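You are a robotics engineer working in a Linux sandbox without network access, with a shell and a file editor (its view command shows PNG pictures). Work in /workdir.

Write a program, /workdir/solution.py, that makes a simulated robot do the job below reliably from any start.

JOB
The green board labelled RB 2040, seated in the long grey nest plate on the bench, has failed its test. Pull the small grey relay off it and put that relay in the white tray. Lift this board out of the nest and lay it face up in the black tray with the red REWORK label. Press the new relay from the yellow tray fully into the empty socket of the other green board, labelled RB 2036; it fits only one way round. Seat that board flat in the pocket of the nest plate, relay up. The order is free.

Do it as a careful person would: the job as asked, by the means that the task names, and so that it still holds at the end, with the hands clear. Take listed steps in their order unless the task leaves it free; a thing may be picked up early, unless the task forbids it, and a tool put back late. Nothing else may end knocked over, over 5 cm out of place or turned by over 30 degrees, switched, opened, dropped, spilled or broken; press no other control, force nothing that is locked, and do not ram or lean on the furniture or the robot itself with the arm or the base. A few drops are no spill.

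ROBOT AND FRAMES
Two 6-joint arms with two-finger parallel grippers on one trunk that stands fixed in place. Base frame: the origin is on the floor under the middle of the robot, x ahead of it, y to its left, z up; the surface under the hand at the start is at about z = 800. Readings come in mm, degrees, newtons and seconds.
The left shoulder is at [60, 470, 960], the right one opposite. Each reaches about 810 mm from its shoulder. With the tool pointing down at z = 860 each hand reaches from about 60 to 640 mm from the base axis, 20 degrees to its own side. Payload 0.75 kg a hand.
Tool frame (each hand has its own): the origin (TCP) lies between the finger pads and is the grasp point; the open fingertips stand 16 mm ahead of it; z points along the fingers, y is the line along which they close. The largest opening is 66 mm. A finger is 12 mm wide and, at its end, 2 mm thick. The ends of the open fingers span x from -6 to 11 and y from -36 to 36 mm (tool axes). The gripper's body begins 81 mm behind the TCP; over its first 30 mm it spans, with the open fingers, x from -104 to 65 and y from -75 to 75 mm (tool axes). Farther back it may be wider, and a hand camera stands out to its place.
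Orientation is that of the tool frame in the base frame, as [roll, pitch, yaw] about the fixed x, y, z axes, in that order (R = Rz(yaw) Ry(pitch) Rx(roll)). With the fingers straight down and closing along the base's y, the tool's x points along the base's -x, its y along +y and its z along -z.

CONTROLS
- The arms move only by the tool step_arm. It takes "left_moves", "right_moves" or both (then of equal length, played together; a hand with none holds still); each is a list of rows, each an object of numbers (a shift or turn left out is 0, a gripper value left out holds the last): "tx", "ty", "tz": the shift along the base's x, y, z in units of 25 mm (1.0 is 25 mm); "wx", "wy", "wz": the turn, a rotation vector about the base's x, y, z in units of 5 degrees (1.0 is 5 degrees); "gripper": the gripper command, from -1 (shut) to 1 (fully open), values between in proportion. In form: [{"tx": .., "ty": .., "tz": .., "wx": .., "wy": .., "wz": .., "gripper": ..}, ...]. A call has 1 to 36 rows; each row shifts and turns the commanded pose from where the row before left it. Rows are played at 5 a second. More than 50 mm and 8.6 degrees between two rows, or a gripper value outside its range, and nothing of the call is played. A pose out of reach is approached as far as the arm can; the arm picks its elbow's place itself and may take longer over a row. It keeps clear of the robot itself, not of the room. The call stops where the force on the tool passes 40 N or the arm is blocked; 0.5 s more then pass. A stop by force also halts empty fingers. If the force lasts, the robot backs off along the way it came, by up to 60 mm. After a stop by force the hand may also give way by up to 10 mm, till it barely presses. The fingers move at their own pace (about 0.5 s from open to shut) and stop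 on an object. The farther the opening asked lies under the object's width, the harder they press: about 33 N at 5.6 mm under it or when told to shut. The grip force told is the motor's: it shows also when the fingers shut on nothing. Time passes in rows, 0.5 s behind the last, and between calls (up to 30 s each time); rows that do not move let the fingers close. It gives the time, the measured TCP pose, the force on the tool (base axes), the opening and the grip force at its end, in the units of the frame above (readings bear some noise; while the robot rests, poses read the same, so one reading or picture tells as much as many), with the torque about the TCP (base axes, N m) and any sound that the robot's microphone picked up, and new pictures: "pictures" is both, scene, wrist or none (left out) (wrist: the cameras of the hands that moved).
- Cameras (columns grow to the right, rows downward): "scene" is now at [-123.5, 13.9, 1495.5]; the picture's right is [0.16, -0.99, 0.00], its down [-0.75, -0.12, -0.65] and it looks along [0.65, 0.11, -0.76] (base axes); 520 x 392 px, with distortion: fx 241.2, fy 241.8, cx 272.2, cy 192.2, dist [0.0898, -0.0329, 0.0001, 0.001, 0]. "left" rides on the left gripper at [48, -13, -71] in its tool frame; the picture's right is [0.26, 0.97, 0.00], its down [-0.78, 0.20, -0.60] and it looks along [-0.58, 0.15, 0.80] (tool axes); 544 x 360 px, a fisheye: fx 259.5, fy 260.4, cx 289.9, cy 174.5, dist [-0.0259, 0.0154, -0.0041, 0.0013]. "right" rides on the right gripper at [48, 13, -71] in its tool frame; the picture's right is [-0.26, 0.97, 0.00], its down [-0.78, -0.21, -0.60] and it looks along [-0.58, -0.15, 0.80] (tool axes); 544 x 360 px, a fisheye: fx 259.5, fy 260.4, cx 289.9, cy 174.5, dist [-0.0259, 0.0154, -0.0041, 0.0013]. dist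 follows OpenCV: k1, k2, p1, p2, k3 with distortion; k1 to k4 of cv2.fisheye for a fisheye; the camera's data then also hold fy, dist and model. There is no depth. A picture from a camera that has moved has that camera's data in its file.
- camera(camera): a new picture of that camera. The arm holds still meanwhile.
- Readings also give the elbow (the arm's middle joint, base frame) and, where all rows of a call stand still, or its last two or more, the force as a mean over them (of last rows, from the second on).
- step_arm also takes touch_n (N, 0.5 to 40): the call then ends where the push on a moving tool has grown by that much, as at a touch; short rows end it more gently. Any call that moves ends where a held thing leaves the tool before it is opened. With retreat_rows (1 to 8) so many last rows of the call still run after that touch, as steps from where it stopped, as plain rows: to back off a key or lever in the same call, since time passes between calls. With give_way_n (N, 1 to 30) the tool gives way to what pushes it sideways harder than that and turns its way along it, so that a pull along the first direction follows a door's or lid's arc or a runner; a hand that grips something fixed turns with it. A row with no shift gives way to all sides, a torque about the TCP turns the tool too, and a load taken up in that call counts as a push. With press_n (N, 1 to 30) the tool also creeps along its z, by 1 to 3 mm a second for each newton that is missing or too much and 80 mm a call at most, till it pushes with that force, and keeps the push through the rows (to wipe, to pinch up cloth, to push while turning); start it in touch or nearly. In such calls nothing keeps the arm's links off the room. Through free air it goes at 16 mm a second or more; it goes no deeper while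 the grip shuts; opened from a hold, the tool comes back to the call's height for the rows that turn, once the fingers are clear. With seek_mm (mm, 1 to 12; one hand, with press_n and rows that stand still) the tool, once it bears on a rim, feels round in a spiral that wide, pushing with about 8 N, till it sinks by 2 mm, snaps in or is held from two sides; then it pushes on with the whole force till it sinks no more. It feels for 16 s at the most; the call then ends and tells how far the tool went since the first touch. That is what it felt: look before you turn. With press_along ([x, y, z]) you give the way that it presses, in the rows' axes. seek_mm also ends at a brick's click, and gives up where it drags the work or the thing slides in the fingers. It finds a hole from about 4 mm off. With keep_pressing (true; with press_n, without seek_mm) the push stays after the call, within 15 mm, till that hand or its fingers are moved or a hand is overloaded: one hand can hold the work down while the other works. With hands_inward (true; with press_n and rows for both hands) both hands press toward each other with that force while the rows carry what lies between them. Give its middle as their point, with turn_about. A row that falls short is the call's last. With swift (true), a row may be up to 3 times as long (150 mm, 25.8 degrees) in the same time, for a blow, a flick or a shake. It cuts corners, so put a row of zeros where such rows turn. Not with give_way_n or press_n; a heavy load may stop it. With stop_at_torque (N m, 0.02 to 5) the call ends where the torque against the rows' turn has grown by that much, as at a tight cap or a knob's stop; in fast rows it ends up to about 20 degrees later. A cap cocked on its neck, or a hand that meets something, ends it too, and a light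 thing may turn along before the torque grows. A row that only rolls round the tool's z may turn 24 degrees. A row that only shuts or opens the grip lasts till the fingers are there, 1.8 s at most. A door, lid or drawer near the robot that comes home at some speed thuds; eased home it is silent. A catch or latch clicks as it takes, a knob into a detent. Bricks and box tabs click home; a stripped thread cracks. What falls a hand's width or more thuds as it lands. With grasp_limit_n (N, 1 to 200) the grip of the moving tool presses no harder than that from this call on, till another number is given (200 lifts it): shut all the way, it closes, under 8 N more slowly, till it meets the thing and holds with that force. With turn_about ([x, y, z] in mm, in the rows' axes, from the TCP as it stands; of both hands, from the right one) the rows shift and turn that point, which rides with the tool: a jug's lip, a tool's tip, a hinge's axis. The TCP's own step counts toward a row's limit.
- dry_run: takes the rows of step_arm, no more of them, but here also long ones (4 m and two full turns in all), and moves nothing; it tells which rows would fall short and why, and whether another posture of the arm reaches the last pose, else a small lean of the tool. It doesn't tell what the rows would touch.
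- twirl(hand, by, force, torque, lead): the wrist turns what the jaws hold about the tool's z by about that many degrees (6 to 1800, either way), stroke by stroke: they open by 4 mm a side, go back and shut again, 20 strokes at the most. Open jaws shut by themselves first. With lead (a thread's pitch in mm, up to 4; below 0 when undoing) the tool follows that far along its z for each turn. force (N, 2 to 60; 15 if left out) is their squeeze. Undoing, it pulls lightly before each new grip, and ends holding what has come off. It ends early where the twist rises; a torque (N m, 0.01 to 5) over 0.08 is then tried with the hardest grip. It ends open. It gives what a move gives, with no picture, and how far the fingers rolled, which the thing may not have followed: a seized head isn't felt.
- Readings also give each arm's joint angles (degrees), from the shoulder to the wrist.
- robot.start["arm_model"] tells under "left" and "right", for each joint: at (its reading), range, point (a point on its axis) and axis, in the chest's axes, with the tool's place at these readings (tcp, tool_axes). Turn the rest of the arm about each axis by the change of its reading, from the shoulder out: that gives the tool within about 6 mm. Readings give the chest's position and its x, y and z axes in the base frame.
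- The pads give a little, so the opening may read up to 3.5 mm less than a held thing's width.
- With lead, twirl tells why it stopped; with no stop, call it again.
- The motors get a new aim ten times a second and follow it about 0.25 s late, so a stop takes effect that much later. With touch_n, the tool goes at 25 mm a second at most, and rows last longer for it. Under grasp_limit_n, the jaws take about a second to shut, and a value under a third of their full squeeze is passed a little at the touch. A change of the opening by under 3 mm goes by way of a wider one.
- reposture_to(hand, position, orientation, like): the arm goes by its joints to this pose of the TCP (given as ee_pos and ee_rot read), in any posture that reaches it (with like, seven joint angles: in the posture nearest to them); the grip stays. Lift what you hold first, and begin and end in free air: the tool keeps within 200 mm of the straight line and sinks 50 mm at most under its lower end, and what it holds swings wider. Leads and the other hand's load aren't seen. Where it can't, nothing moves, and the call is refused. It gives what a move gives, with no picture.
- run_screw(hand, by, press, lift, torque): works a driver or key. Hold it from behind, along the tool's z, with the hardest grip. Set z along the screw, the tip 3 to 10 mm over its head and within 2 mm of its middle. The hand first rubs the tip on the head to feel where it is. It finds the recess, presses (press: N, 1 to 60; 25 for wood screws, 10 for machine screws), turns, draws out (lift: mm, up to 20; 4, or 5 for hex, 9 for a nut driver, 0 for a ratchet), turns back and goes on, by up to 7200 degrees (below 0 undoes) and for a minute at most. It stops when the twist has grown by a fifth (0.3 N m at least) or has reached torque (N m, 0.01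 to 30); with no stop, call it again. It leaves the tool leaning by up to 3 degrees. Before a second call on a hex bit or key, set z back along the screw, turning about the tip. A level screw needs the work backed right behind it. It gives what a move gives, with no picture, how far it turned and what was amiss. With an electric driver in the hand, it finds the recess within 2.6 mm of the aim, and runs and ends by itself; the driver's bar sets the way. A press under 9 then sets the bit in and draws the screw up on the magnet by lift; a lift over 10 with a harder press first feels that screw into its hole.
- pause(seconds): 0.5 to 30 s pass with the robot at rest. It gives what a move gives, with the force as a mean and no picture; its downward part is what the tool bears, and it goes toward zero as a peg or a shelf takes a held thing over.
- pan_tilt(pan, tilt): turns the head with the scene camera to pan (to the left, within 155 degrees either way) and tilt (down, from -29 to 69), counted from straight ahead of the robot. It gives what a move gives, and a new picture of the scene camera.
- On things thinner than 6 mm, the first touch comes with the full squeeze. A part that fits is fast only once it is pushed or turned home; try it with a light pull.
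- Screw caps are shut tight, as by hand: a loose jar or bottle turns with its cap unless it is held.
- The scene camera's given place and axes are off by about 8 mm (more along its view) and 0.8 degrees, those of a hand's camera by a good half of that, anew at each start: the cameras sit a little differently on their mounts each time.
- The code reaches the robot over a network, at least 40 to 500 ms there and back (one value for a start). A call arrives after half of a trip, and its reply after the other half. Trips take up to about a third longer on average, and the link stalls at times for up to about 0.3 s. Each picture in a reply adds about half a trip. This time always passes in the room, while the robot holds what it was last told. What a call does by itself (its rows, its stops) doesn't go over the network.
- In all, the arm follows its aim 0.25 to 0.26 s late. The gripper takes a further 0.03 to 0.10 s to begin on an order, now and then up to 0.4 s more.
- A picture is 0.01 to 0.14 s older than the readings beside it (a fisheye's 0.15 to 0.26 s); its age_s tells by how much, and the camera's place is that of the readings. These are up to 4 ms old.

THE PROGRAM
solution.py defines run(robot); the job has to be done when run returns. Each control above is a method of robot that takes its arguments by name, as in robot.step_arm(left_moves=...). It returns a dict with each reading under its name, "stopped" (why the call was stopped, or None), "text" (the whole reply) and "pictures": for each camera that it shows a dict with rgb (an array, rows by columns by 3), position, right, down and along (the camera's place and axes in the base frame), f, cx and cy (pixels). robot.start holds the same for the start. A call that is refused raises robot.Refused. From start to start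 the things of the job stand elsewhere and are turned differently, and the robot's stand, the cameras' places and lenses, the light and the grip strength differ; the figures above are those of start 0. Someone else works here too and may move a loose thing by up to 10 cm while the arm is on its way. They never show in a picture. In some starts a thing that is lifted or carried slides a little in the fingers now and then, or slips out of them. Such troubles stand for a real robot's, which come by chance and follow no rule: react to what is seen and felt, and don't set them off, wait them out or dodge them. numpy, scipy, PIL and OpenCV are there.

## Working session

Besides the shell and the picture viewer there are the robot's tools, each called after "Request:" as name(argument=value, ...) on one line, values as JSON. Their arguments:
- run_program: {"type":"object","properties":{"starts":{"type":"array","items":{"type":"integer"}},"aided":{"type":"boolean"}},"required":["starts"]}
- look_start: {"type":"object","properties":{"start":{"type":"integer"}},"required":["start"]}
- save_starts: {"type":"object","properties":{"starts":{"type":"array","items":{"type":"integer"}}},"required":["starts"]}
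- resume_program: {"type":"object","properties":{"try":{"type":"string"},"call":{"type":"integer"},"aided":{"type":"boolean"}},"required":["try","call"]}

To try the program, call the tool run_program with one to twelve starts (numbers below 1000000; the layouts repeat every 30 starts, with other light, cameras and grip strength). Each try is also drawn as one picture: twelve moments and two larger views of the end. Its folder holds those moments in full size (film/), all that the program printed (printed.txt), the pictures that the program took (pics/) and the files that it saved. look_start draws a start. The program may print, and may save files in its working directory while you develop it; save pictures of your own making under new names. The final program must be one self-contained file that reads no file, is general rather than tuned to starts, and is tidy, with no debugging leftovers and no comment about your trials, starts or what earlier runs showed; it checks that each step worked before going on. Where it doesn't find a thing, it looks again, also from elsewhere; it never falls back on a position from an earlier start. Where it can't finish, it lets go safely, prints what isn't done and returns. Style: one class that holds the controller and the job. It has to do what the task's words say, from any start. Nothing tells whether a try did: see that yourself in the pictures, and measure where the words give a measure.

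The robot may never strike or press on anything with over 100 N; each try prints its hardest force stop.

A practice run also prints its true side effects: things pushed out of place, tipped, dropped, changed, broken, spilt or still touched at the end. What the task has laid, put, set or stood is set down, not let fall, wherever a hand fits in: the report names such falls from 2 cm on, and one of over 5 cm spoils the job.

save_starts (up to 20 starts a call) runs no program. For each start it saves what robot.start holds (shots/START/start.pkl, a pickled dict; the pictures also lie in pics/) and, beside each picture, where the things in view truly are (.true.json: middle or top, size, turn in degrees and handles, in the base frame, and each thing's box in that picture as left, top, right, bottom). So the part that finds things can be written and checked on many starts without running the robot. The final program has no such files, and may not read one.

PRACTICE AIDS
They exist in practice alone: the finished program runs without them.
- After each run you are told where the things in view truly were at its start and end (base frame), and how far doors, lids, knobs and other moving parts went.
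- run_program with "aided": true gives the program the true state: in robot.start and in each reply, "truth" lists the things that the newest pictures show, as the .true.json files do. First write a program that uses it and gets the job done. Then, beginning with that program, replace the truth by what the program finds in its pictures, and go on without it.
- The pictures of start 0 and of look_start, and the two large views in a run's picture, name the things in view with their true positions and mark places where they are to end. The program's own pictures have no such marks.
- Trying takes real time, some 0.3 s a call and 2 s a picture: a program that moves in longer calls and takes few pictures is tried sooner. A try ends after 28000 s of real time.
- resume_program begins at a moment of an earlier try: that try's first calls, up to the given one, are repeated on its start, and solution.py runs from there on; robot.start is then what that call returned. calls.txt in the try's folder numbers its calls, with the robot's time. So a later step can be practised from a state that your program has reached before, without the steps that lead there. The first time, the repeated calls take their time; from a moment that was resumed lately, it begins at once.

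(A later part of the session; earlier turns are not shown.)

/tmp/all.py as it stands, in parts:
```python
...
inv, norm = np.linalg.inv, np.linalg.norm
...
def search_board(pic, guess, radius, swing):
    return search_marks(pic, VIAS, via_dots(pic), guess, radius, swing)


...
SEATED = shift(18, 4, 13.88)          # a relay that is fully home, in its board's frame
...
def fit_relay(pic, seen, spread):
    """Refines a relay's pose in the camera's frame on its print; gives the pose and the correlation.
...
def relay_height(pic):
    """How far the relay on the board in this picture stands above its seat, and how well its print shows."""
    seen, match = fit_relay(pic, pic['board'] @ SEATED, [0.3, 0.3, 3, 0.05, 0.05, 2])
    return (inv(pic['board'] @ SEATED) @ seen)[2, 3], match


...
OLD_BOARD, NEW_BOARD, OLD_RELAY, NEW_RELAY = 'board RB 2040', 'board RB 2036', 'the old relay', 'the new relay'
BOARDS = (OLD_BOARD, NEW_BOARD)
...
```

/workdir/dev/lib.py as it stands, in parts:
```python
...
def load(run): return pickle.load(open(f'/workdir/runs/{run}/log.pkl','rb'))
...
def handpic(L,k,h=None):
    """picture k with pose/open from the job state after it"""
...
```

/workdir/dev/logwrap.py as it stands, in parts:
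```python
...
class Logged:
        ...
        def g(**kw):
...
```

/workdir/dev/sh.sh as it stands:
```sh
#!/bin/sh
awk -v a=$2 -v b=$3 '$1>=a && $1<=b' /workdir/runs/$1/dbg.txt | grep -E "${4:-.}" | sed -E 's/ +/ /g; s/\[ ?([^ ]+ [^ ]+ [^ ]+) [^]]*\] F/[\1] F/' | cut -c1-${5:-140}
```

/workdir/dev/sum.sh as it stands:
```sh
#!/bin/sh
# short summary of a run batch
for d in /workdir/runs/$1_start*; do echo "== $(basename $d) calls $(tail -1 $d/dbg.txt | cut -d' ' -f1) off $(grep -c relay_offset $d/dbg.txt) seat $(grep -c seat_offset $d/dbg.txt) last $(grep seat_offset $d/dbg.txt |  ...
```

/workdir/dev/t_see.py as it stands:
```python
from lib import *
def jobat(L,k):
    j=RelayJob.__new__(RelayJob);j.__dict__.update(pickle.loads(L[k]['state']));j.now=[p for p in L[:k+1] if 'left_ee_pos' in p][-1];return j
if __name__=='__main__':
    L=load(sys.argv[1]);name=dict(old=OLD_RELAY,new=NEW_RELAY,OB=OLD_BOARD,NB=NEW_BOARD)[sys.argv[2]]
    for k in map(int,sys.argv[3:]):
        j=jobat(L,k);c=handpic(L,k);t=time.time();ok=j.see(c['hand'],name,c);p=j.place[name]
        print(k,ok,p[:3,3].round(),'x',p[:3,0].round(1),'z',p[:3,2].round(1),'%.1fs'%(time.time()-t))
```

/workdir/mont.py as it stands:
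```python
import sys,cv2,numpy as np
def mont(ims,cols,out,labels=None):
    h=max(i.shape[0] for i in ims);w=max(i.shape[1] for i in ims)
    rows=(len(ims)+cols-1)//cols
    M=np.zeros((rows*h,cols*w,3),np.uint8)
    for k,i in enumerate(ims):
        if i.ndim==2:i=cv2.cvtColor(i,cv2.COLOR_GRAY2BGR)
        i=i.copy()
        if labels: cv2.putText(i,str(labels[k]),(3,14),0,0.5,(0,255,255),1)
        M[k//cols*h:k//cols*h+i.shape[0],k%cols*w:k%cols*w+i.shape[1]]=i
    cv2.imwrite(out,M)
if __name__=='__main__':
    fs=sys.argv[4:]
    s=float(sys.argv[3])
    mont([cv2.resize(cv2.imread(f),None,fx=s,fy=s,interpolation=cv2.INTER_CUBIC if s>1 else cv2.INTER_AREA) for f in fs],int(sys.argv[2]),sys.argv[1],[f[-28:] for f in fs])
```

Request:
run_program(starts=[68,71,77,69], aided=true)

```text
start 68: the program ran to its end; ended at 423 s after 162 calls; force stops 0; side effects: none; picture: runs/023_start68/film.png
truly, at the start (base frame, mm): relay board middle [500.0, -108.0, 816.0], turned 90.0 degrees; plug-in relay middle [496.0, -90.0, 820.0], turned 90.0 degrees; weighing tray middle [316.0, -116.0, 817.0], turned 179.0 degrees; rework tray top [330.0, -328.0, 804.0], turned 90.0 degrees; empty-socket board middle [287.0, 63.0, 806.0], turned 74.0 degrees; grey nest pocket top [500.0, -108.0, 809.0], turned 90.0 degrees; plug-in relay middle [445.0, 147.0, 810.0], turned 90.0 degrees; relay tray middle [430.0, 172.0, 809.0], turned 90.0 degrees; nest plate middle [500.0, -138.0, 812.0], turned 90.0 degrees; rework tray middle [330.0, -328.0, 811.0], turned 90.0 degrees; lid valve lever middle [552.0, -445.0, 896.0], turned to -25.0 degrees (shut -25.0, open 25.0)
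truly, at the end (base frame, mm): relay board middle [330.0, -280.0, 810.0], turned 89.0 degrees; plug-in relay middle [322.0, -99.0, 810.0], turned 90.0 degrees; weighing tray middle [316.0, -116.0, 817.0], turned 179.0 degrees; rework tray top [330.0, -328.0, 804.0], turned 90.0 degrees; empty-socket board middle [503.0, -106.0, 816.0], turned 90.0 degrees; grey nest pocket top [501.0, -106.0, 809.0], turned 90.0 degrees; rework tray middle [330.0, -328.0, 811.0], turned 90.0 degrees; lid valve lever middle [552.0, -445.0, 896.0], turned to -25.0 degrees (shut -25.0, open 25.0); start button middle [555.0, 547.0, 860.0], slid to -0.0 (shut 0.0, open 4.0); reset button middle [555.0, 605.0, 860.0], slid to -0.0 (shut 0.0, open 4.0); relay tray middle [430.0, 172.0, 809.0], turned 90.0 degrees; emergency stop button middle [620.0, 555.0, 878.0], slid to 0.0 (shut 0.0, open 8.0); mode dial middle [580.0, 680.0, 864.0], turned to 0.0 degrees (shut 0.0, open 120.0); tool drawer middle [408.0, -410.0, 617.0], slid to 0.0 (shut 0.0, open 380.0)
truly, parts that move: lid valve lever turns from -25 (shut) to 25 (open) degrees: -25 at the start, -25 to -25 on the way, -25 at the end; start button slides from 0 (shut) to 4 (open) mm: -0 at the start, -0 to -0 on the way, -0 at the end; reset button slides from 0 (shut) to 4 (open) mm: -0 at the start, -0 to -0 on the way, -0 at the end; emergency stop button slides from 0 (shut) to 8 (open) mm: 0 at the start, 0 to 0 on the way, 0 at the end; mode dial turns from 0 (shut) to 120 (open) degrees: 0 at the start, 0 to 0 on the way, 0 at the end; tool drawer slides from 0 (shut) to 380 (open) mm: 0 at the start, 0 to 0 on the way, 0 at the end; acrylic lid turns from 0 (shut) to 80 (open) degrees: -0 at the start, -0 to -0 on the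 way, -0 at the end; inner clamp bar turns from 0 (shut) to 88 (open) degrees: 0 at the start, 0 to 0 on the way, 0 at the end
Done: putting the old relay in the white tray
Done: laying board RB 2040 in the black tray
Done: pressing the new relay into board RB 2036
Done: seating board RB 2036 in the nest

start 71: the program ran to its end; ended at 542 s after 210 calls; force stops 0; side effects: none; picture: runs/023_start71/film.png
truly, at the start (base frame, mm): relay board middle [500.0, -128.0, 816.0], turned 90.0 degrees; plug-in relay middle [496.0, -110.0, 820.0], turned 90.0 degrees; weighing tray middle [283.0, -71.0, 817.0], turned 91.0 degrees; rework tray top [330.0, -348.0, 804.0], turned 90.0 degrees; empty-socket board middle [273.0, 79.0, 806.0], turned 45.0 degrees; grey nest pocket top [500.0, -128.0, 809.0], turned 90.0 degrees; rework tray middle [330.0, -348.0, 811.0], turned 90.0 degrees; plug-in relay middle [445.0, 127.0, 810.0], turned 90.0 degrees; lid valve lever middle [552.0, -495.0, 896.0], turned to -25.0 degrees (shut -25.0, open 25.0); relay tray middle [430.0, 152.0, 809.0], turned 90.0 degrees; nest plate middle [500.0, -158.0, 812.0], turned 90.0 degrees
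truly, at the end (base frame, mm): relay board middle [321.0, -320.0, 810.0], turned 90.0 degrees; plug-in relay middle [267.0, -70.0, 810.0], turned 165.0 degrees; weighing tray middle [283.0, -71.0, 817.0], turned 91.0 degrees; rework tray top [327.0, -348.0, 804.0], turned 90.0 degrees; empty-socket board middle [495.0, -128.0, 816.0], turned 91.0 degrees; grey nest pocket top [496.0, -128.0, 809.0], turned 90.0 degrees; rework tray middle [327.0, -348.0, 811.0], turned 90.0 degrees; lid valve lever middle [552.0, -495.0, 896.0], turned to -25.0 degrees (shut -25.0, open 25.0); start button middle [555.0, 497.0, 860.0], slid to -0.0 (shut 0.0, open 4.0); reset button middle [555.0, 555.0, 860.0], slid to -0.0 (shut 0.0, open 4.0); emergency stop button middle [620.0, 505.0, 878.0], slid to 0.0 (shut 0.0, open 8.0); mode dial middle [580.0, 630.0, 864.0], turned to 0.0 degrees (shut 0.0, open 120.0); relay tray middle [430.0, 152.0, 809.0], turned 90.0 degrees; tool drawer middle [408.0, -460.0, 617.0], slid to 0.0 (shut 0.0, open 380.0); tester power switch middle [580.0, 698.0, 864.0], turned to 60.0 degrees (shut 0.0, open 60.0); nest plate middle [496.0, -158.0, 812.0], turned 90.0 degrees
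truly, parts that move: lid valve lever turns from -25 (shut) to 25 (open) degrees: -25 at the start, -25 to -25 on the way, -25 at the end; start button slides from 0 (shut) to 4 (open) mm: -0 at the start, -0 to -0 on the way, -0 at the end; reset button slides from 0 (shut) to 4 (open) mm: -0 at the start, -0 to -0 on the way, -0 at the end; emergency stop button slides from 0 (shut) to 8 (open) mm: 0 at the start, 0 to 0 on the way, 0 at the end; mode dial turns from 0 (shut) to 120 (open) degrees: 0 at the start, 0 to 0 on the way, 0 at the end; tool drawer slides from 0 (shut) to 380 (open) mm: 0 at the start, 0 to 0 on the way, 0 at the end; acrylic lid turns from 0 (shut) to 80 (open) degrees: -0 at the start, -0 to -0 on the way, -0 at the end; inner clamp bar turns from 0 (shut) to 88 (open) degrees: 0 at the start, 0 to 0 on the way, 0 at the end
Trouble: the new relay is not fully home
Done: putting the old relay in the white tray
Done: laying board RB 2040 in the black tray
Done: pressing the new relay into board RB 2036
Done: seating board RB 2036 in the nest

start 77: the program ran to its end; ended at 519 s after 186 calls; force stops 0; side effects: none; picture: runs/023_start77/film.png
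truly, at the start (base frame, mm): relay board middle [500.0, -114.0, 816.0], turned 90.0 degrees; plug-in relay middle [496.0, -96.0, 820.0], turned 90.0 degrees; weighing tray middle [313.0, -92.0, 817.0], turned -79.0 degrees; rework tray top [330.0, -334.0, 804.0], turned 90.0 degrees; empty-socket board middle [274.0, 150.0, 806.0], turned 48.0 degrees; grey nest pocket top [500.0, -114.0, 809.0], turned 90.0 degrees; plug-in relay middle [445.0, 141.0, 810.0], turned 90.0 degrees; relay tray middle [430.0, 166.0, 809.0], turned 90.0 degrees; rework tray middle [330.0, -334.0, 811.0], turned 90.0 degrees; nest plate middle [500.0, -144.0, 812.0], turned 90.0 degrees; lid valve lever middle [552.0, -445.0, 896.0], turned to -25.0 degrees (shut -25.0, open 25.0)
truly, at the end (base frame, mm): relay board middle [329.0, -341.0, 810.0], turned 88.0 degrees; plug-in relay middle [308.0, -74.0, 810.0], turned 101.0 degrees; weighing tray middle [315.0, -89.0, 817.0], turned -79.0 degrees; rework tray top [329.0, -334.0, 804.0], turned 90.0 degrees; empty-socket board middle [498.0, -114.0, 816.0], turned 90.0 degrees; grey nest pocket top [497.0, -115.0, 809.0], turned 90.0 degrees; rework tray middle [329.0, -334.0, 811.0], turned 90.0 degrees; lid valve lever middle [552.0, -445.0, 896.0], turned to -25.0 degrees (shut -25.0, open 25.0); start button middle [555.0, 547.0, 860.0], slid to -0.0 (shut 0.0, open 4.0); reset button middle [555.0, 605.0, 860.0], slid to -0.0 (shut 0.0, open 4.0); relay tray middle [430.0, 166.0, 809.0], turned 90.0 degrees; emergency stop button middle [620.0, 555.0, 878.0], slid to 0.0 (shut 0.0, open 8.0); mode dial middle [580.0, 680.0, 864.0], turned to 0.0 degrees (shut 0.0, open 120.0); tool drawer middle [408.0, -410.0, 617.0],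 slid to 0.0 (shut 0.0, open 380.0); nest plate middle [498.0, -145.0, 812.0], turned 90.0 degrees
truly, parts that move: lid valve lever turns from -25 (shut) to 25 (open) degrees: -25 at the start, -25 to -25 on the way, -25 at the end; start button slides from 0 (shut) to 4 (open) mm: -0 at the start, -0 to -0 on the way, -0 at the end; tool drawer slides from 0 (shut) to 380 (open) mm: 0 at the start, 0 to 0 on the way, 0 at the end; reset button slides from 0 (shut) to 4 (open) mm: -0 at the start, -0 to -0 on the way, -0 at the end; emergency stop button slides from 0 (shut) to 8 (open) mm: 0 at the start, 0 to 0 on the way, 0 at the end; mode dial turns from 0 (shut) to 120 (open) degrees: 0 at the start, 0 to 0 on the way, 0 at the end; acrylic lid turns from 0 (shut) to 80 (open) degrees: -0 at the start, -0 to -0 on the way, -0 at the end; inner clamp bar turns from 0 (shut) to 88 (open) degrees: 0 at the start, 0 to 0 on the way, 0 at the end
Done: putting the old relay in the white tray
Done: laying board RB 2040 in the black tray
Done: pressing the new relay into board RB 2036
Done: seating board RB 2036 in the nest

start 69: the program ran to its end; ended at 481 s after 154 calls; force stops 0; side effects: none; picture: runs/023_start69/film.png
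truly, at the start (base frame, mm): relay board middle [455.0, 10.0, 816.0], turned 90.0 degrees; plug-in relay middle [451.0, 28.0, 820.0], turned 90.0 degrees; weighing tray middle [275.0, 10.0, 817.0], turned 90.0 degrees; rework tray top [285.0, -210.0, 804.0], turned 90.0 degrees; empty-socket board middle [276.0, 165.0, 806.0], turned 178.0 degrees; grey nest pocket top [455.0, 10.0, 809.0], turned 90.0 degrees; rework tray middle [285.0, -210.0, 811.0], turned 90.0 degrees; nest plate middle [455.0, -20.0, 812.0], turned 90.0 degrees; plug-in relay middle [400.0, 265.0, 810.0], turned 90.0 degrees; relay tray middle [385.0, 290.0, 809.0], turned 90.0 degrees
truly, at the end (base frame, mm): relay board middle [270.0, -177.0, 810.0], turned 90.0 degrees; plug-in relay middle [280.0, 14.0, 810.0], turned 104.0 degrees; weighing tray middle [275.0, 10.0, 817.0], turned 90.0 degrees; rework tray top [285.0, -210.0, 804.0], turned 90.0 degrees; empty-socket board middle [456.0, 10.0, 816.0], turned 90.0 degrees; grey nest pocket top [455.0, 10.0, 809.0], turned 90.0 degrees; relay tray middle [385.0, 290.0, 809.0], turned 90.0 degrees; rework tray middle [285.0, -210.0, 811.0], turned 90.0 degrees; lid valve lever middle [552.0, -495.0, 896.0], turned to -25.0 degrees (shut -25.0, open 25.0); start button middle [555.0, 497.0, 860.0], slid to -0.0 (shut 0.0, open 4.0); reset button middle [555.0, 555.0, 860.0], slid to -0.0 (shut 0.0, open 4.0); emergency stop button middle [620.0, 505.0, 878.0], slid to 0.0 (shut 0.0, open 8.0); mode dial middle [580.0, 630.0, 864.0], turned to 0.0 degrees (shut 0.0, open 120.0); tool drawer middle [408.0, -460.0, 617.0], slid to 0.0 (shut 0.0, open 380.0); tester power switch middle [580.0, 698.0, 864.0], turned to 60.0 degrees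 (shut 0.0, open 60.0)
truly, parts that move: start button slides from 0 (shut) to 4 (open) mm: -0 at the start, -0 to -0 on the way, -0 at the end; reset button slides from 0 (shut) to 4 (open) mm: -0 at the start, -0 to -0 on the way, -0 at the end; emergency stop button slides from 0 (shut) to 8 (open) mm: 0 at the start, 0 to 0 on the way, 0 at the end; mode dial turns from 0 (shut) to 120 (open) degrees: 0 at the start, 0 to 0 on the way, 0 at the end; tester power switch turns from 0 (shut) to 60 (open) degrees: 60 at the start, 60 to 60 on the way, 60 at the end; lid valve lever turns from -25 (shut) to 25 (open) degrees: -25 at the start, -25 to -25 on the way, -25 at the end; tool drawer slides from 0 (shut) to 380 (open) mm: 0 at the start, 0 to 0 on the way, 0 at the end; acrylic lid turns from 0 (shut) to 80 (open) degrees: -0 at the start, -0 to -0 on the way, -0 at the end
Done: putting the old relay in the white tray
Done: laying board RB 2040 in the black tray
Done: pressing the new relay into board RB 2036
Done: seating board RB 2036 in the nest
```

```bash
cd /workdir; cp -r src old/src_023; dev/sum.sh 023; for s in 68 71 77 69; do d=runs/023_start$s/dbg.txt; grep plan_pull $d | cut -c1-120; k=$(grep -m1 "pick .* OB" $d | cut -d' ' -f1); dev/sh.sh 023_start$s $k $((k+13)) "TRUE OB" | tr '\n' ';'; echo; done; k=$(grep TROUBLE runs/023_start71/dbg.txt | head -1| cut -d' ' -f1); dev/sh.sh 023_start71 $((k-18)) $((k+12)) "TRUE|offset|TROUBLE|locate" 90
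```

```text
== 023_start68 calls 162 off 4 seat 6 last  (0.3,-0.9,0.3 y0.0 t0.7) 
== 023_start69 calls 154 off 4 seat 5 last  (-0.2,-0.7,-0.0 y0.4 t0.2) 
== 023_start71 calls 210 off 8 seat 5 last  (0.2,0.8,0.3 y0.3 t0.4) 
130 TROUBLE fit_new_relay the new relay is not fully home
== 023_start77 calls 186 off 4 seat 6 last  (1.4,-1.0,-0.4 y0.1 t0.4) 
14 plan_pull  -> (503.6,-107.5,813.1 y92.2 t0.0) right H(18.0,4.0,9.2 y180 p24 r0) H(41.0,22.0,0.0 y60 p42 r0) 
34 TRUE OB 501 -107 818 90 1;40 TRUE OB 500 -106 818 90 3;43 TRUE OB 499 -106 816 90 0;
14 plan_pull  -> (494.0,-128.6,808.9 y90.1 t0.0) right H(18.0,4.0,9.8 y180 p32 r0) H(41.0,22.0,0.0 y20 p42 r0) 
45 TRUE OB 498 -128 816 90 1;46 TRUE OB 494 -128 818 90 4;48 TRUE OB 495 -129 817 90 2;
14 plan_pull  -> (495.3,-109.1,811.4 y90.8 t0.0) right H(18.0,4.0,9.8 y180 p32 r0) H(41.0,22.0,0.0 y20 p42 r0) 
37 TRUE OB 499 -113 817 90 3;38 TRUE OB 496 -114 818 89 4;41 TRUE OB 496 -115 817 88 2;
13 plan_pull  -> (284.2,-178.4,805.6 y90.0 t0.0) right H(18.0,4.0,9.8 y0 p-32 r0) H(41.0,-16.0,0.0 y0 p42 r0) 
28 TRUE OB 456 9 857 90 0;29 TRUE OB 285 -178 863 89 1;32 TRUE OB 280 -181 819 90 0;33 TRUE OB 280 -178 810 90 0;35 TRUE OB 272 -179 810 90 0;
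112 relay_offset left -> (-0.6,-0.8,16.7 y0.0 t0.2) 
113 TRUE relay 282 94 822 45 0
114 TRUE relay 283 93 810 45 0
115 relay_offset left -> (-0.0,0.1,0.1 y-0.2 t0.4) 
118 TRUE NB 272 77 813 45 1
118 TRUE relay 282 93 817 45 1
119 relay_offset left -> (-0.0,0.0,0.1 y-0.3 t0.2) 
120 TRUE NB 272 75 806 45 1
120 TRUE relay 282 91 810 45 1
130 locate NB -> 
130 TROUBLE fit_new_relay the new relay is not fully home
139 locate NB -> 
141 locate the new relay -> 
```

```bash
cd /workdir/dev; cat > t_height.py <<'E'
from lib import *
from t_see import jobat
import re
D=[]
for run in sorted(os.listdir('/workdir/runs')):
    if run[:3] not in sys.argv[1:]:continue
    L=load(run)
    for l in open(f'/workdir/runs/{run}/dbg.txt'):
        m=re.match(r'(\d+) see (left|right) (OB|NB)  -> True',l)
        if m and 'locate' in L[int(m[1])]['stack']:
            k=int(m[1]);c=handpic(L,k,m[2]);st=c.pop('st');n=dict(OB=OLD_BOARD,NB=NEW_BOARD)[m[3]]
            c['board'],cnt=search_board(c,inv(c['pose'])@st['place'][n],10,5)
            D.append((run,k,m[3],c,cnt))
pickle.dump(D,open('hset.pkl','wb'));print(len(D))
E
python t_height.py 019 020 021 022 023; cat > t_height2.py <<'E'
from lib import *
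D=pickle.load(open('hset.pkl','rb'));R=[]
for run,k,n,c,cnt in D:
    h,m=relay_height(c);e=inv(c['board']@SEATED)[:3,3]
    R.append((h,m))
    if m>0.6 and (abs(h)>0.85 or m<0.9): print(run,k,n,cnt,'h %.2f m %.2f'%(h,m),'dist %.0f slant %.0f'%(norm(e),np.degrees(np.arccos(e[2]/norm(e)))))
R=np.array(R);g=R[:,1]>0.8;print(g.sum(),R[g,0].mean(),R[g,0].std(),'empty max',R[~g,1].max())
E
python t_height2.py
```

```text
396
019_start10 120 NB 31 h 1.71 m 0.98 dist 163 slant 27
019_start10 122 NB 29 h 1.57 m 0.99 dist 161 slant 35
019_start10 125 NB 29 h 0.91 m 0.98 dist 146 slant 25
019_start10 129 NB 32 h 1.96 m 0.90 dist 156 slant 32
019_start10 131 NB 32 h 0.93 m 0.98 dist 147 slant 26
019_start10 134 NB 26 h 1.29 m 0.99 dist 158 slant 34
019_start10 144 NB 32 h 1.70 m 0.94 dist 157 slant 32
019_start10 146 NB 29 h 1.14 m 0.97 dist 149 slant 27
019_start10 149 NB 24 h 1.36 m 0.99 dist 159 slant 33
020_start15 78 OB 20 h -0.21 m 0.65 dist 182 slant 46
020_start15 101 NB 24 h -4.53 m 0.60 dist 163 slant 32
020_start17 59 OB 21 h 1.55 m 0.63 dist 161 slant 41
020_start17 126 NB 32 h -0.10 m 0.82 dist 155 slant 25
020_start19 77 OB 20 h 0.77 m 0.61 dist 160 slant 43
020_start19 79 OB 22 h 1.34 m 0.60 dist 157 slant 42
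021_start33 9 OB 21 h 0.45 m 0.65 dist 167 slant 47
022_start38 96 OB 24 h 0.77 m 0.63 dist 172 slant 44
022_start38 116 OB 30 h 0.85 m 0.60 dist 149 slant 43
022_start44 32 OB 12 h -0.03 m 0.74 dist 160 slant 74
022_start44 102 OB 22 h -3.08 m 0.61 dist 160 slant 32
022_start44 107 OB 36 h -1.53 m 0.61 dist 160 slant 23
022_start44 147 NB 33 h 1.07 m 0.96 dist 148 slant 15
022_start47 56 OB 19 h 2.26 m 0.61 dist 159 slant 38
023_start71 126 NB 33 h 1.51 m 0.99 dist 166 slant 26
023_start71 128 NB 26 h 1.13 m 0.99 dist 165 slant 32
023_start71 130 NB 30 h 1.33 m 0.98 dist 157 slant 27
023_start71 134 NB 22 h 1.16 m 0.99 dist 169 slant 36
023_start71 136 NB 31 h 1.10 m 0.99 dist 168 slant 26
023_start71 139 NB 33 h 1.26 m 0.98 dist 156 slant 20
023_start77 88 NB 28 h -0.29 m 0.61 dist 167 slant 21
211 0.19074486097085883 0.41663437507487483 empty max 0.740054037435363
```

```bash
cd /workdir/dev; cat > t_height3.py <<'E'
from lib import *
D=pickle.load(open('hset.pkl','rb'))
for run,k,n,c,cnt in D:
    if (run=='023_start71' or (run=='019_start10' and not 126<k<150)):
        h,m=relay_height(c)
        if m<0.8: continue
        S=c['board']@SEATED;e=inv(S)[:3,3]
        f,m2=fit_relay(c,S,[3,3,0.02,.05,.05,3]);g,m3=fit_relay(c,S,[3,3,5,.05,.05,3])
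        print(run[-2:],k,n,'h %.2f'%h,'xy',(inv(S)@f)[:2,3],'eye/z',e[:2]/e[2],'free',(inv(S)@g)[:3,3])
E
python t_height3.py; cd ..; dev/sh.sh 023_start71 141 175 "TRUE|offset|TROUBLE|locate|pick" 90
```

```text
10 7 OB h 0.02 xy [-0.11  0.08] eye/z [-0.29  0.91] free [-0.23  0.44  0.39]
10 9 OB h 0.19 xy [-0.05 -0.03] eye/z [0.37 0.68] free [0.08 0.2  0.34]
10 11 OB h -0.03 xy [-0.06 -0.03] eye/z [ 0.08 -0.13] free [-0.06 -0.03 -0.03]
10 120 NB h 1.71 xy [0.67 0.21] eye/z [-0.48 -0.19] free [-0.32 -0.17  2.03]
10 122 NB h 1.57 xy [ 0.76 -0.44] eye/z [-0.59  0.37] free [-0.42  0.28  1.98]
10 125 NB h 0.91 xy [-0.39 -0.31] eye/z [0.34 0.34] free [-0.11 -0.02  0.85]
10 177 NB h 0.20 xy [-0.02  0.07] eye/z [-0.73 -0.02] free [-0.44  0.06  0.57]
10 179 NB h 0.06 xy [-0.02  0.02] eye/z [-0.41  0.48] free [-0.09  0.1   0.16]
10 182 NB h 0.09 xy [-0.04  0.11] eye/z [ 0.46 -0.06] free [-0.01  0.1   0.07]
71 7 OB h -0.20 xy [-0.12  0.04] eye/z [-0.14  0.68] free [-0.07 -0.27 -0.45]
71 9 OB h 0.22 xy [ 0.01 -0.03] eye/z [-0.91  0.35] free [-0.76  0.27  0.86]
71 11 OB h 0.22 xy [ 0.04 -0.05] eye/z [-0.31 -0.36] free [-0.09 -0.19  0.39]
71 126 NB h 1.51 xy [ 0.43 -0.02] eye/z [-0.48 -0.07] free [-0.59 -0.17  2.12]
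71 128 NB h 1.13 xy [ 0.33 -0.6 ] eye/z [-0.43  0.46] free [-0.2  -0.04  1.23]
71 130 NB h 1.33 xy [-0.44 -0.65] eye/z [0.15 0.5 ] free [-0.26 -0.04  1.24]
71 134 NB h 1.16 xy [ 0.61 -0.46] eye/z [-0.64  0.36] free [-0.36  0.09  1.49]
71 136 NB h 1.10 xy [0.42 0.13] eye/z [-0.45 -0.2 ] free [-0.19 -0.14  1.32]
71 139 NB h 1.26 xy [-0.27  0.32] eye/z [ 0.12 -0.34] free [-0.13 -0.14  1.33]
71 167 NB h 0.44 xy [ 0.01 -0.1 ] eye/z [0.25 0.01] free [ 0.14 -0.1   0.51]
71 169 NB h 0.05 xy [ 0.03 -0.06] eye/z [ 0.19 -0.51] free [ 0.07 -0.16  0.2 ]
71 172 NB h 0.20 xy [ 0.01 -0.04] eye/z [-0.53 -0.42] free [-0.27 -0.25  0.51]
141 locate the new relay -> 
147 pick left the new relay H(0.0,0.0,-5.4 y180 p16 r0) -> 11.60
148 TRUE relay 282 92 831 45 0
151 TRUE relay 282 90 833 46 0
151 relay_offset left -> (-0.5,-0.8,23.3 y-0.2 t0.6) 
152 TRUE relay 282 90 827 46 0
153 relay_offset left -> (-0.4,-1.6,17.8 y0.2 t0.3) 
154 TRUE relay 282 91 821 46 0
156 relay_offset left -> (-0.0,-0.1,0.0 y0.1 t0.3) 
159 TRUE NB 272 75 813 45 0
159 TRUE relay 282 91 816 46 0
160 relay_offset left -> (0.0,-0.1,0.2 y0.2 t0.3) 
161 TRUE NB 272 75 806 45 0
172 locate NB -> 
175 locate NB -> 
```

```bash
cd /workdir/dev; python - <<'E'
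from lib import *
L=load('023_start71')
for k in list(range(114,125))+list(range(157,166)):
    o=L[k]
    if 'left_ee_pos' not in o: continue
    T=[(t['name'][:5],t['centre'],t.get('tilt')) for t in o.get('truth') or [] if t['name'] in('plug-in relay','empty-socket board') and abs(t['centre'][1]-85)<20]
    print(k,o['stack'][-3:-1],np.array(o['left_ee_pos']),np.round(o['left_wrist_force']),o['left_finger_gap'],[t[1:] for t in T],[o[x] for x in o if 'hear' in x])
D=pickle.load(open('hset.pkl','rb'));G=[];last=None
for run,k,n,c,cnt in D:
    h,m=relay_height(c)
    if not last or last[0]!=run or k-last[1]>3 or len(G[-1])==3: G.append([])
    last=run,k
    if m>.8: G[-1].append(h)
M=np.sort([np.median(g) for g in G if g]);print(len(M),M[:3],M[-14:])
E
grep -h "NOTE" ../runs/02[0-3]_*/dbg.txt | cut -d' ' -f3- | sort | uniq -c
```

```text
114 ['move', 'follow'] [286.1  93.9 820.4] [-2.  2.  2.] 11.8 [([273.0, 78.0, 806.0], 0), ([283.0, 93.0, 810.0], 0)] ['snap']
116 ['press_home', 'push'] [285.9  94.  820. ] [ 4. -6. 16.] 11.8 [([273.0, 78.0, 806.0], 0), ([282.0, 93.0, 809.0], 1)] ['pop']
117 ['press_home', 'push'] [285.8  94.  820.7] [-4.  4. -0.] 11.8 [([273.0, 78.0, 806.0], 0), ([282.0, 93.0, 810.0], 1)] []
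118 ['move', 'follow'] [285.8  93.5 827.8] [ 3. -2. -4.] 11.8 [([272.0, 77.0, 813.0], 1), ([282.0, 93.0, 817.0], 1)] ['snap']
120 ['move', 'follow'] [285.8  92.1 820.7] [ 3. -1.  4.] 11.8 [([272.0, 75.0, 806.0], 1), ([282.0, 91.0, 810.0], 1)] []
121 ['let_go', 'push'] [285.6  92.  821. ] [-2.  3. -0.] 11.8 [([272.0, 75.0, 806.0], 0), ([282.0, 91.0, 810.0], 1)] ['pop']
122 ['let_go', 'set_fingers'] [285.6  91.6 821.4] [-3.  4. -1.] 27.5 [([272.0, 75.0, 806.0], 0), ([282.0, 91.0, 811.0], 0)] []
123 ['move', 'follow'] [284.9  91.  840.4] [-4.  4. -6.] 27.5 [([272.0, 75.0, 806.0], 0), ([282.0, 91.0, 811.0], 0)] []
124 ['move', 'follow'] [284.7  90.5 870.6] [ 1.  0. -4.] 27.5 [([272.0, 75.0, 806.0], 0), ([282.0, 91.0, 811.0], 0)] []
157 ['press_home', 'push'] [271.   78.3 820. ] [ 3. -7. 15.] 11.6 [([272.0, 75.0, 806.0], 0), ([282.0, 91.0, 809.0], 0)] []
158 ['press_home', 'push'] [271.   78.3 820.5] [ 0.  3. -1.] 11.6 [([272.0, 75.0, 806.0], 0), ([282.0, 91.0, 810.0], 0)] []
159 ['move', 'follow'] [270.8  78.5 827.5] [ 3. -7. -3.] 11.6 [([272.0, 75.0, 813.0], 0), ([282.0, 91.0, 816.0], 0)] []
161 ['move', 'follow'] [270.9  78.1 820.5] [ 2. -6.  6.] 11.6 [([272.0, 75.0, 806.0], 0), ([282.0, 91.0, 809.0], 0)] []
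162 ['let_go', 'push'] [270.9  78.1 820.7] [-1.  3. -2.] 11.6 [([272.0, 75.0, 806.0], 0), ([282.0, 90.0, 810.0], 0)] []
163 ['let_go', 'set_fingers'] [270.9  78.1 820.7] [ 2. -4. -2.] 27.5 [([272.0, 75.0, 806.0], 0), ([282.0, 90.0, 809.0], 0)] []
164 ['move', 'follow'] [270.5  78.6 840.3] [-3.  7. -5.] 27.5 [([272.0, 75.0, 806.0], 0), ([282.0, 90.0, 809.0], 0)] []
165 ['move', 'follow'] [271.   78.  869.7] [ 2. -6. -2.] 27.5 [([272.0, 75.0, 806.0], 0), ([282.0, 90.0, 809.0], 0)] []
71 [-0.44 -0.36 -0.25] [0.3  0.34 0.34 0.35 0.37 0.38 0.47 0.51 0.57 1.16 1.29 1.33 1.36 1.57]
     25 heard pop
     24 heard snap
```

```bash
cd /workdir/dev; cat > t_bload.py <<'E'
from lib import *
import re
C=[]
for run in sorted(os.listdir('/workdir/runs')):
    if run[:3] not in sys.argv[1:]:continue
    L=load(run)
    for l in open(f'/workdir/runs/{run}/dbg.txt'):
        m=re.match(r'(\d+) see_load (left|right)',l)
        if m:
            k=int(m[1]);h=m[2];st=pickle.loads(L[k]['state'])
            if st['held'][h]['name'] not in BOARDS or 'pull_relay' in L[k]['stack'][-3:]: continue
            c=handpic(L,k,h);s,n=search_board(c,inv(st['mount'][h])@st['held'][h]['pose'],10,7.5)
            C.append(n)
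            if n<12: print(run,k,n,end='; ')
print();print(len(C),np.bincount(C))
E
python t_bload.py 019 020 021 022 023; cat ../src/c_scene.py | sed -n 1,65p
```

```text
020_start18 104 6; 
123 [ 0  0  0  0  0  0  1  0  0  0  0  0  0  0  4  4  6 11  4  6 10 12 10 13  4  4  0  4  4  4 20  1  1]
# ---------------------------------------------------------------- the bench, as the head's camera sees it

BENCH = 800.0
BENCH_CELL = 2.5
BENCH_X, BENCH_Y = np.arange(120, 760, BENCH_CELL), np.arange(-680, 700, BENCH_CELL)
FARTHEST = 680.0                      # no hand reaches farther ahead
TRAY_FLOOR = 4.0
TRAYS = dict(white=(70, 60, 35), black=(130, 70, 22), yellow=(70, 60, 18))     # half length, half width, height
OUTLINES = dict(white=(68, 58, 35), black=(127, 70, 14), yellow=(68, 60, 12), green=(47, 32, 4))
UNSEEN = 0.3                          # what a hidden stretch of an outline counts for


def top_view(pic, image, height):
    points = apply(inv(pic['pose']), grid(BENCH_X, BENCH_Y, [BENCH + height]))
    return sample(image, project(pic, points).reshape(len(BENCH_X), len(BENCH_Y), 2))


def at_places(view, points):
    """A top view's values at these points of the base frame."""
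    return sample(view, (points[..., 1::-1] - [BENCH_Y[0], BENCH_X[0]]) / BENCH_CELL)


def colour_maps(pic):
    """For each colour, a picture that is high on it; a step of 1 is a clear edge."""
    rgb = pic['rgb'].astype(np.float32)
    bench = top_view(pic, rgb, 0).reshape(-1, 3)
    bench = np.median(bench[bench.sum(1) > np.median(bench.sum(1))], axis=0)
    tint = np.log(rgb / bench + 0.1)
    red, green, blue = np.moveaxis(tint, -1, 0)
    return dict(white=np.maximum(tint.min(2) + red - 0.15, -0.8) / 0.06, black=-np.minimum(green, -0.15) / 0.25,
                yellow=np.maximum(np.minimum(red, green) - blue, 0.15) / 0.2,
                green=np.clip(green - np.maximum(red, blue - 0.05), 0.02, 0.3) / 0.06,
                bare=((blur(green, 0.8) > -0.35) & (np.ptp(tint, axis=2) < 0.2)).astype(np.float32) * pic['open'])


def outline_scores(pic, colour):
    """How well the outline of the thing of this colour shows around each place of the bench, and at which yaw."""
    *half, height = OUTLINES[colour]
    half = np.round(np.divide(half, BENCH_CELL)).astype(int)
    top = top_view(pic, np.where(pic['open'] > 0, pic['colours'][colour], np.nan).astype(np.float32), height)
    size, middle = int(norm(top.shape)), np.array(top.shape[::-1]) / 2
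    yaws, scores = np.arange(0, 180, 3.0), []
    for yaw in yaws:
        turn = cv2.getRotationMatrix2D(tuple(middle), -yaw, 1)
        turn[:, 2] += size / 2 - middle
        view, sides = cv2.warpAffine(top, turn, (size, size)), []
        for axis, way in grid((0, 1), (1, -1)):
            rise = view - np.roll(view, -4 * way, axis)
            if colour == 'white':
                rise = np.minimum(rise, np.maximum(view - np.roll(view, 3 * way, axis), np.minimum(view, 0.5)))
            rise = cv2.dilate(cv2.patchNaNs(np.clip(rise, 0, 1), UNSEEN), np.ones(np.roll((3, 1), axis)))
            sides.append(np.roll(cv2.blur(rise, tuple(np.roll((2 * half[1 - axis] - 3, 3), axis).tolist())), -way * half[axis], axis))
        score = sum(sides) / 6 + np.minimum.reduce(sides) / 3
        scores.append(cv2.warpAffine(score, turn, top.shape[::-1], flags=cv2.WARP_INVERSE_MAP | cv2.INTER_LINEAR))
    scores = ndimage.gaussian_filter(np.array(scores), (0.6, 1, 1), mode='wrap')
    return scores.max(0), yaws[scores.argmax(0)]


def best_outlines(scores, yaws):
    """The places where the scores peak: (pose, score), best first."""
    peaks = np.argwhere((scores == cv2.dilate(scores, np.ones((45, 45)))) & (scores > UNSEEN + 0.05))
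    found = [(flat(BENCH_X[i], BENCH_Y[j], BENCH, yaws[i, j]), scores[i, j]) for i, j in peaks if BENCH_X[i] < FARTHEST]
    return sorted(found, key=lambda f: -f[1])
```

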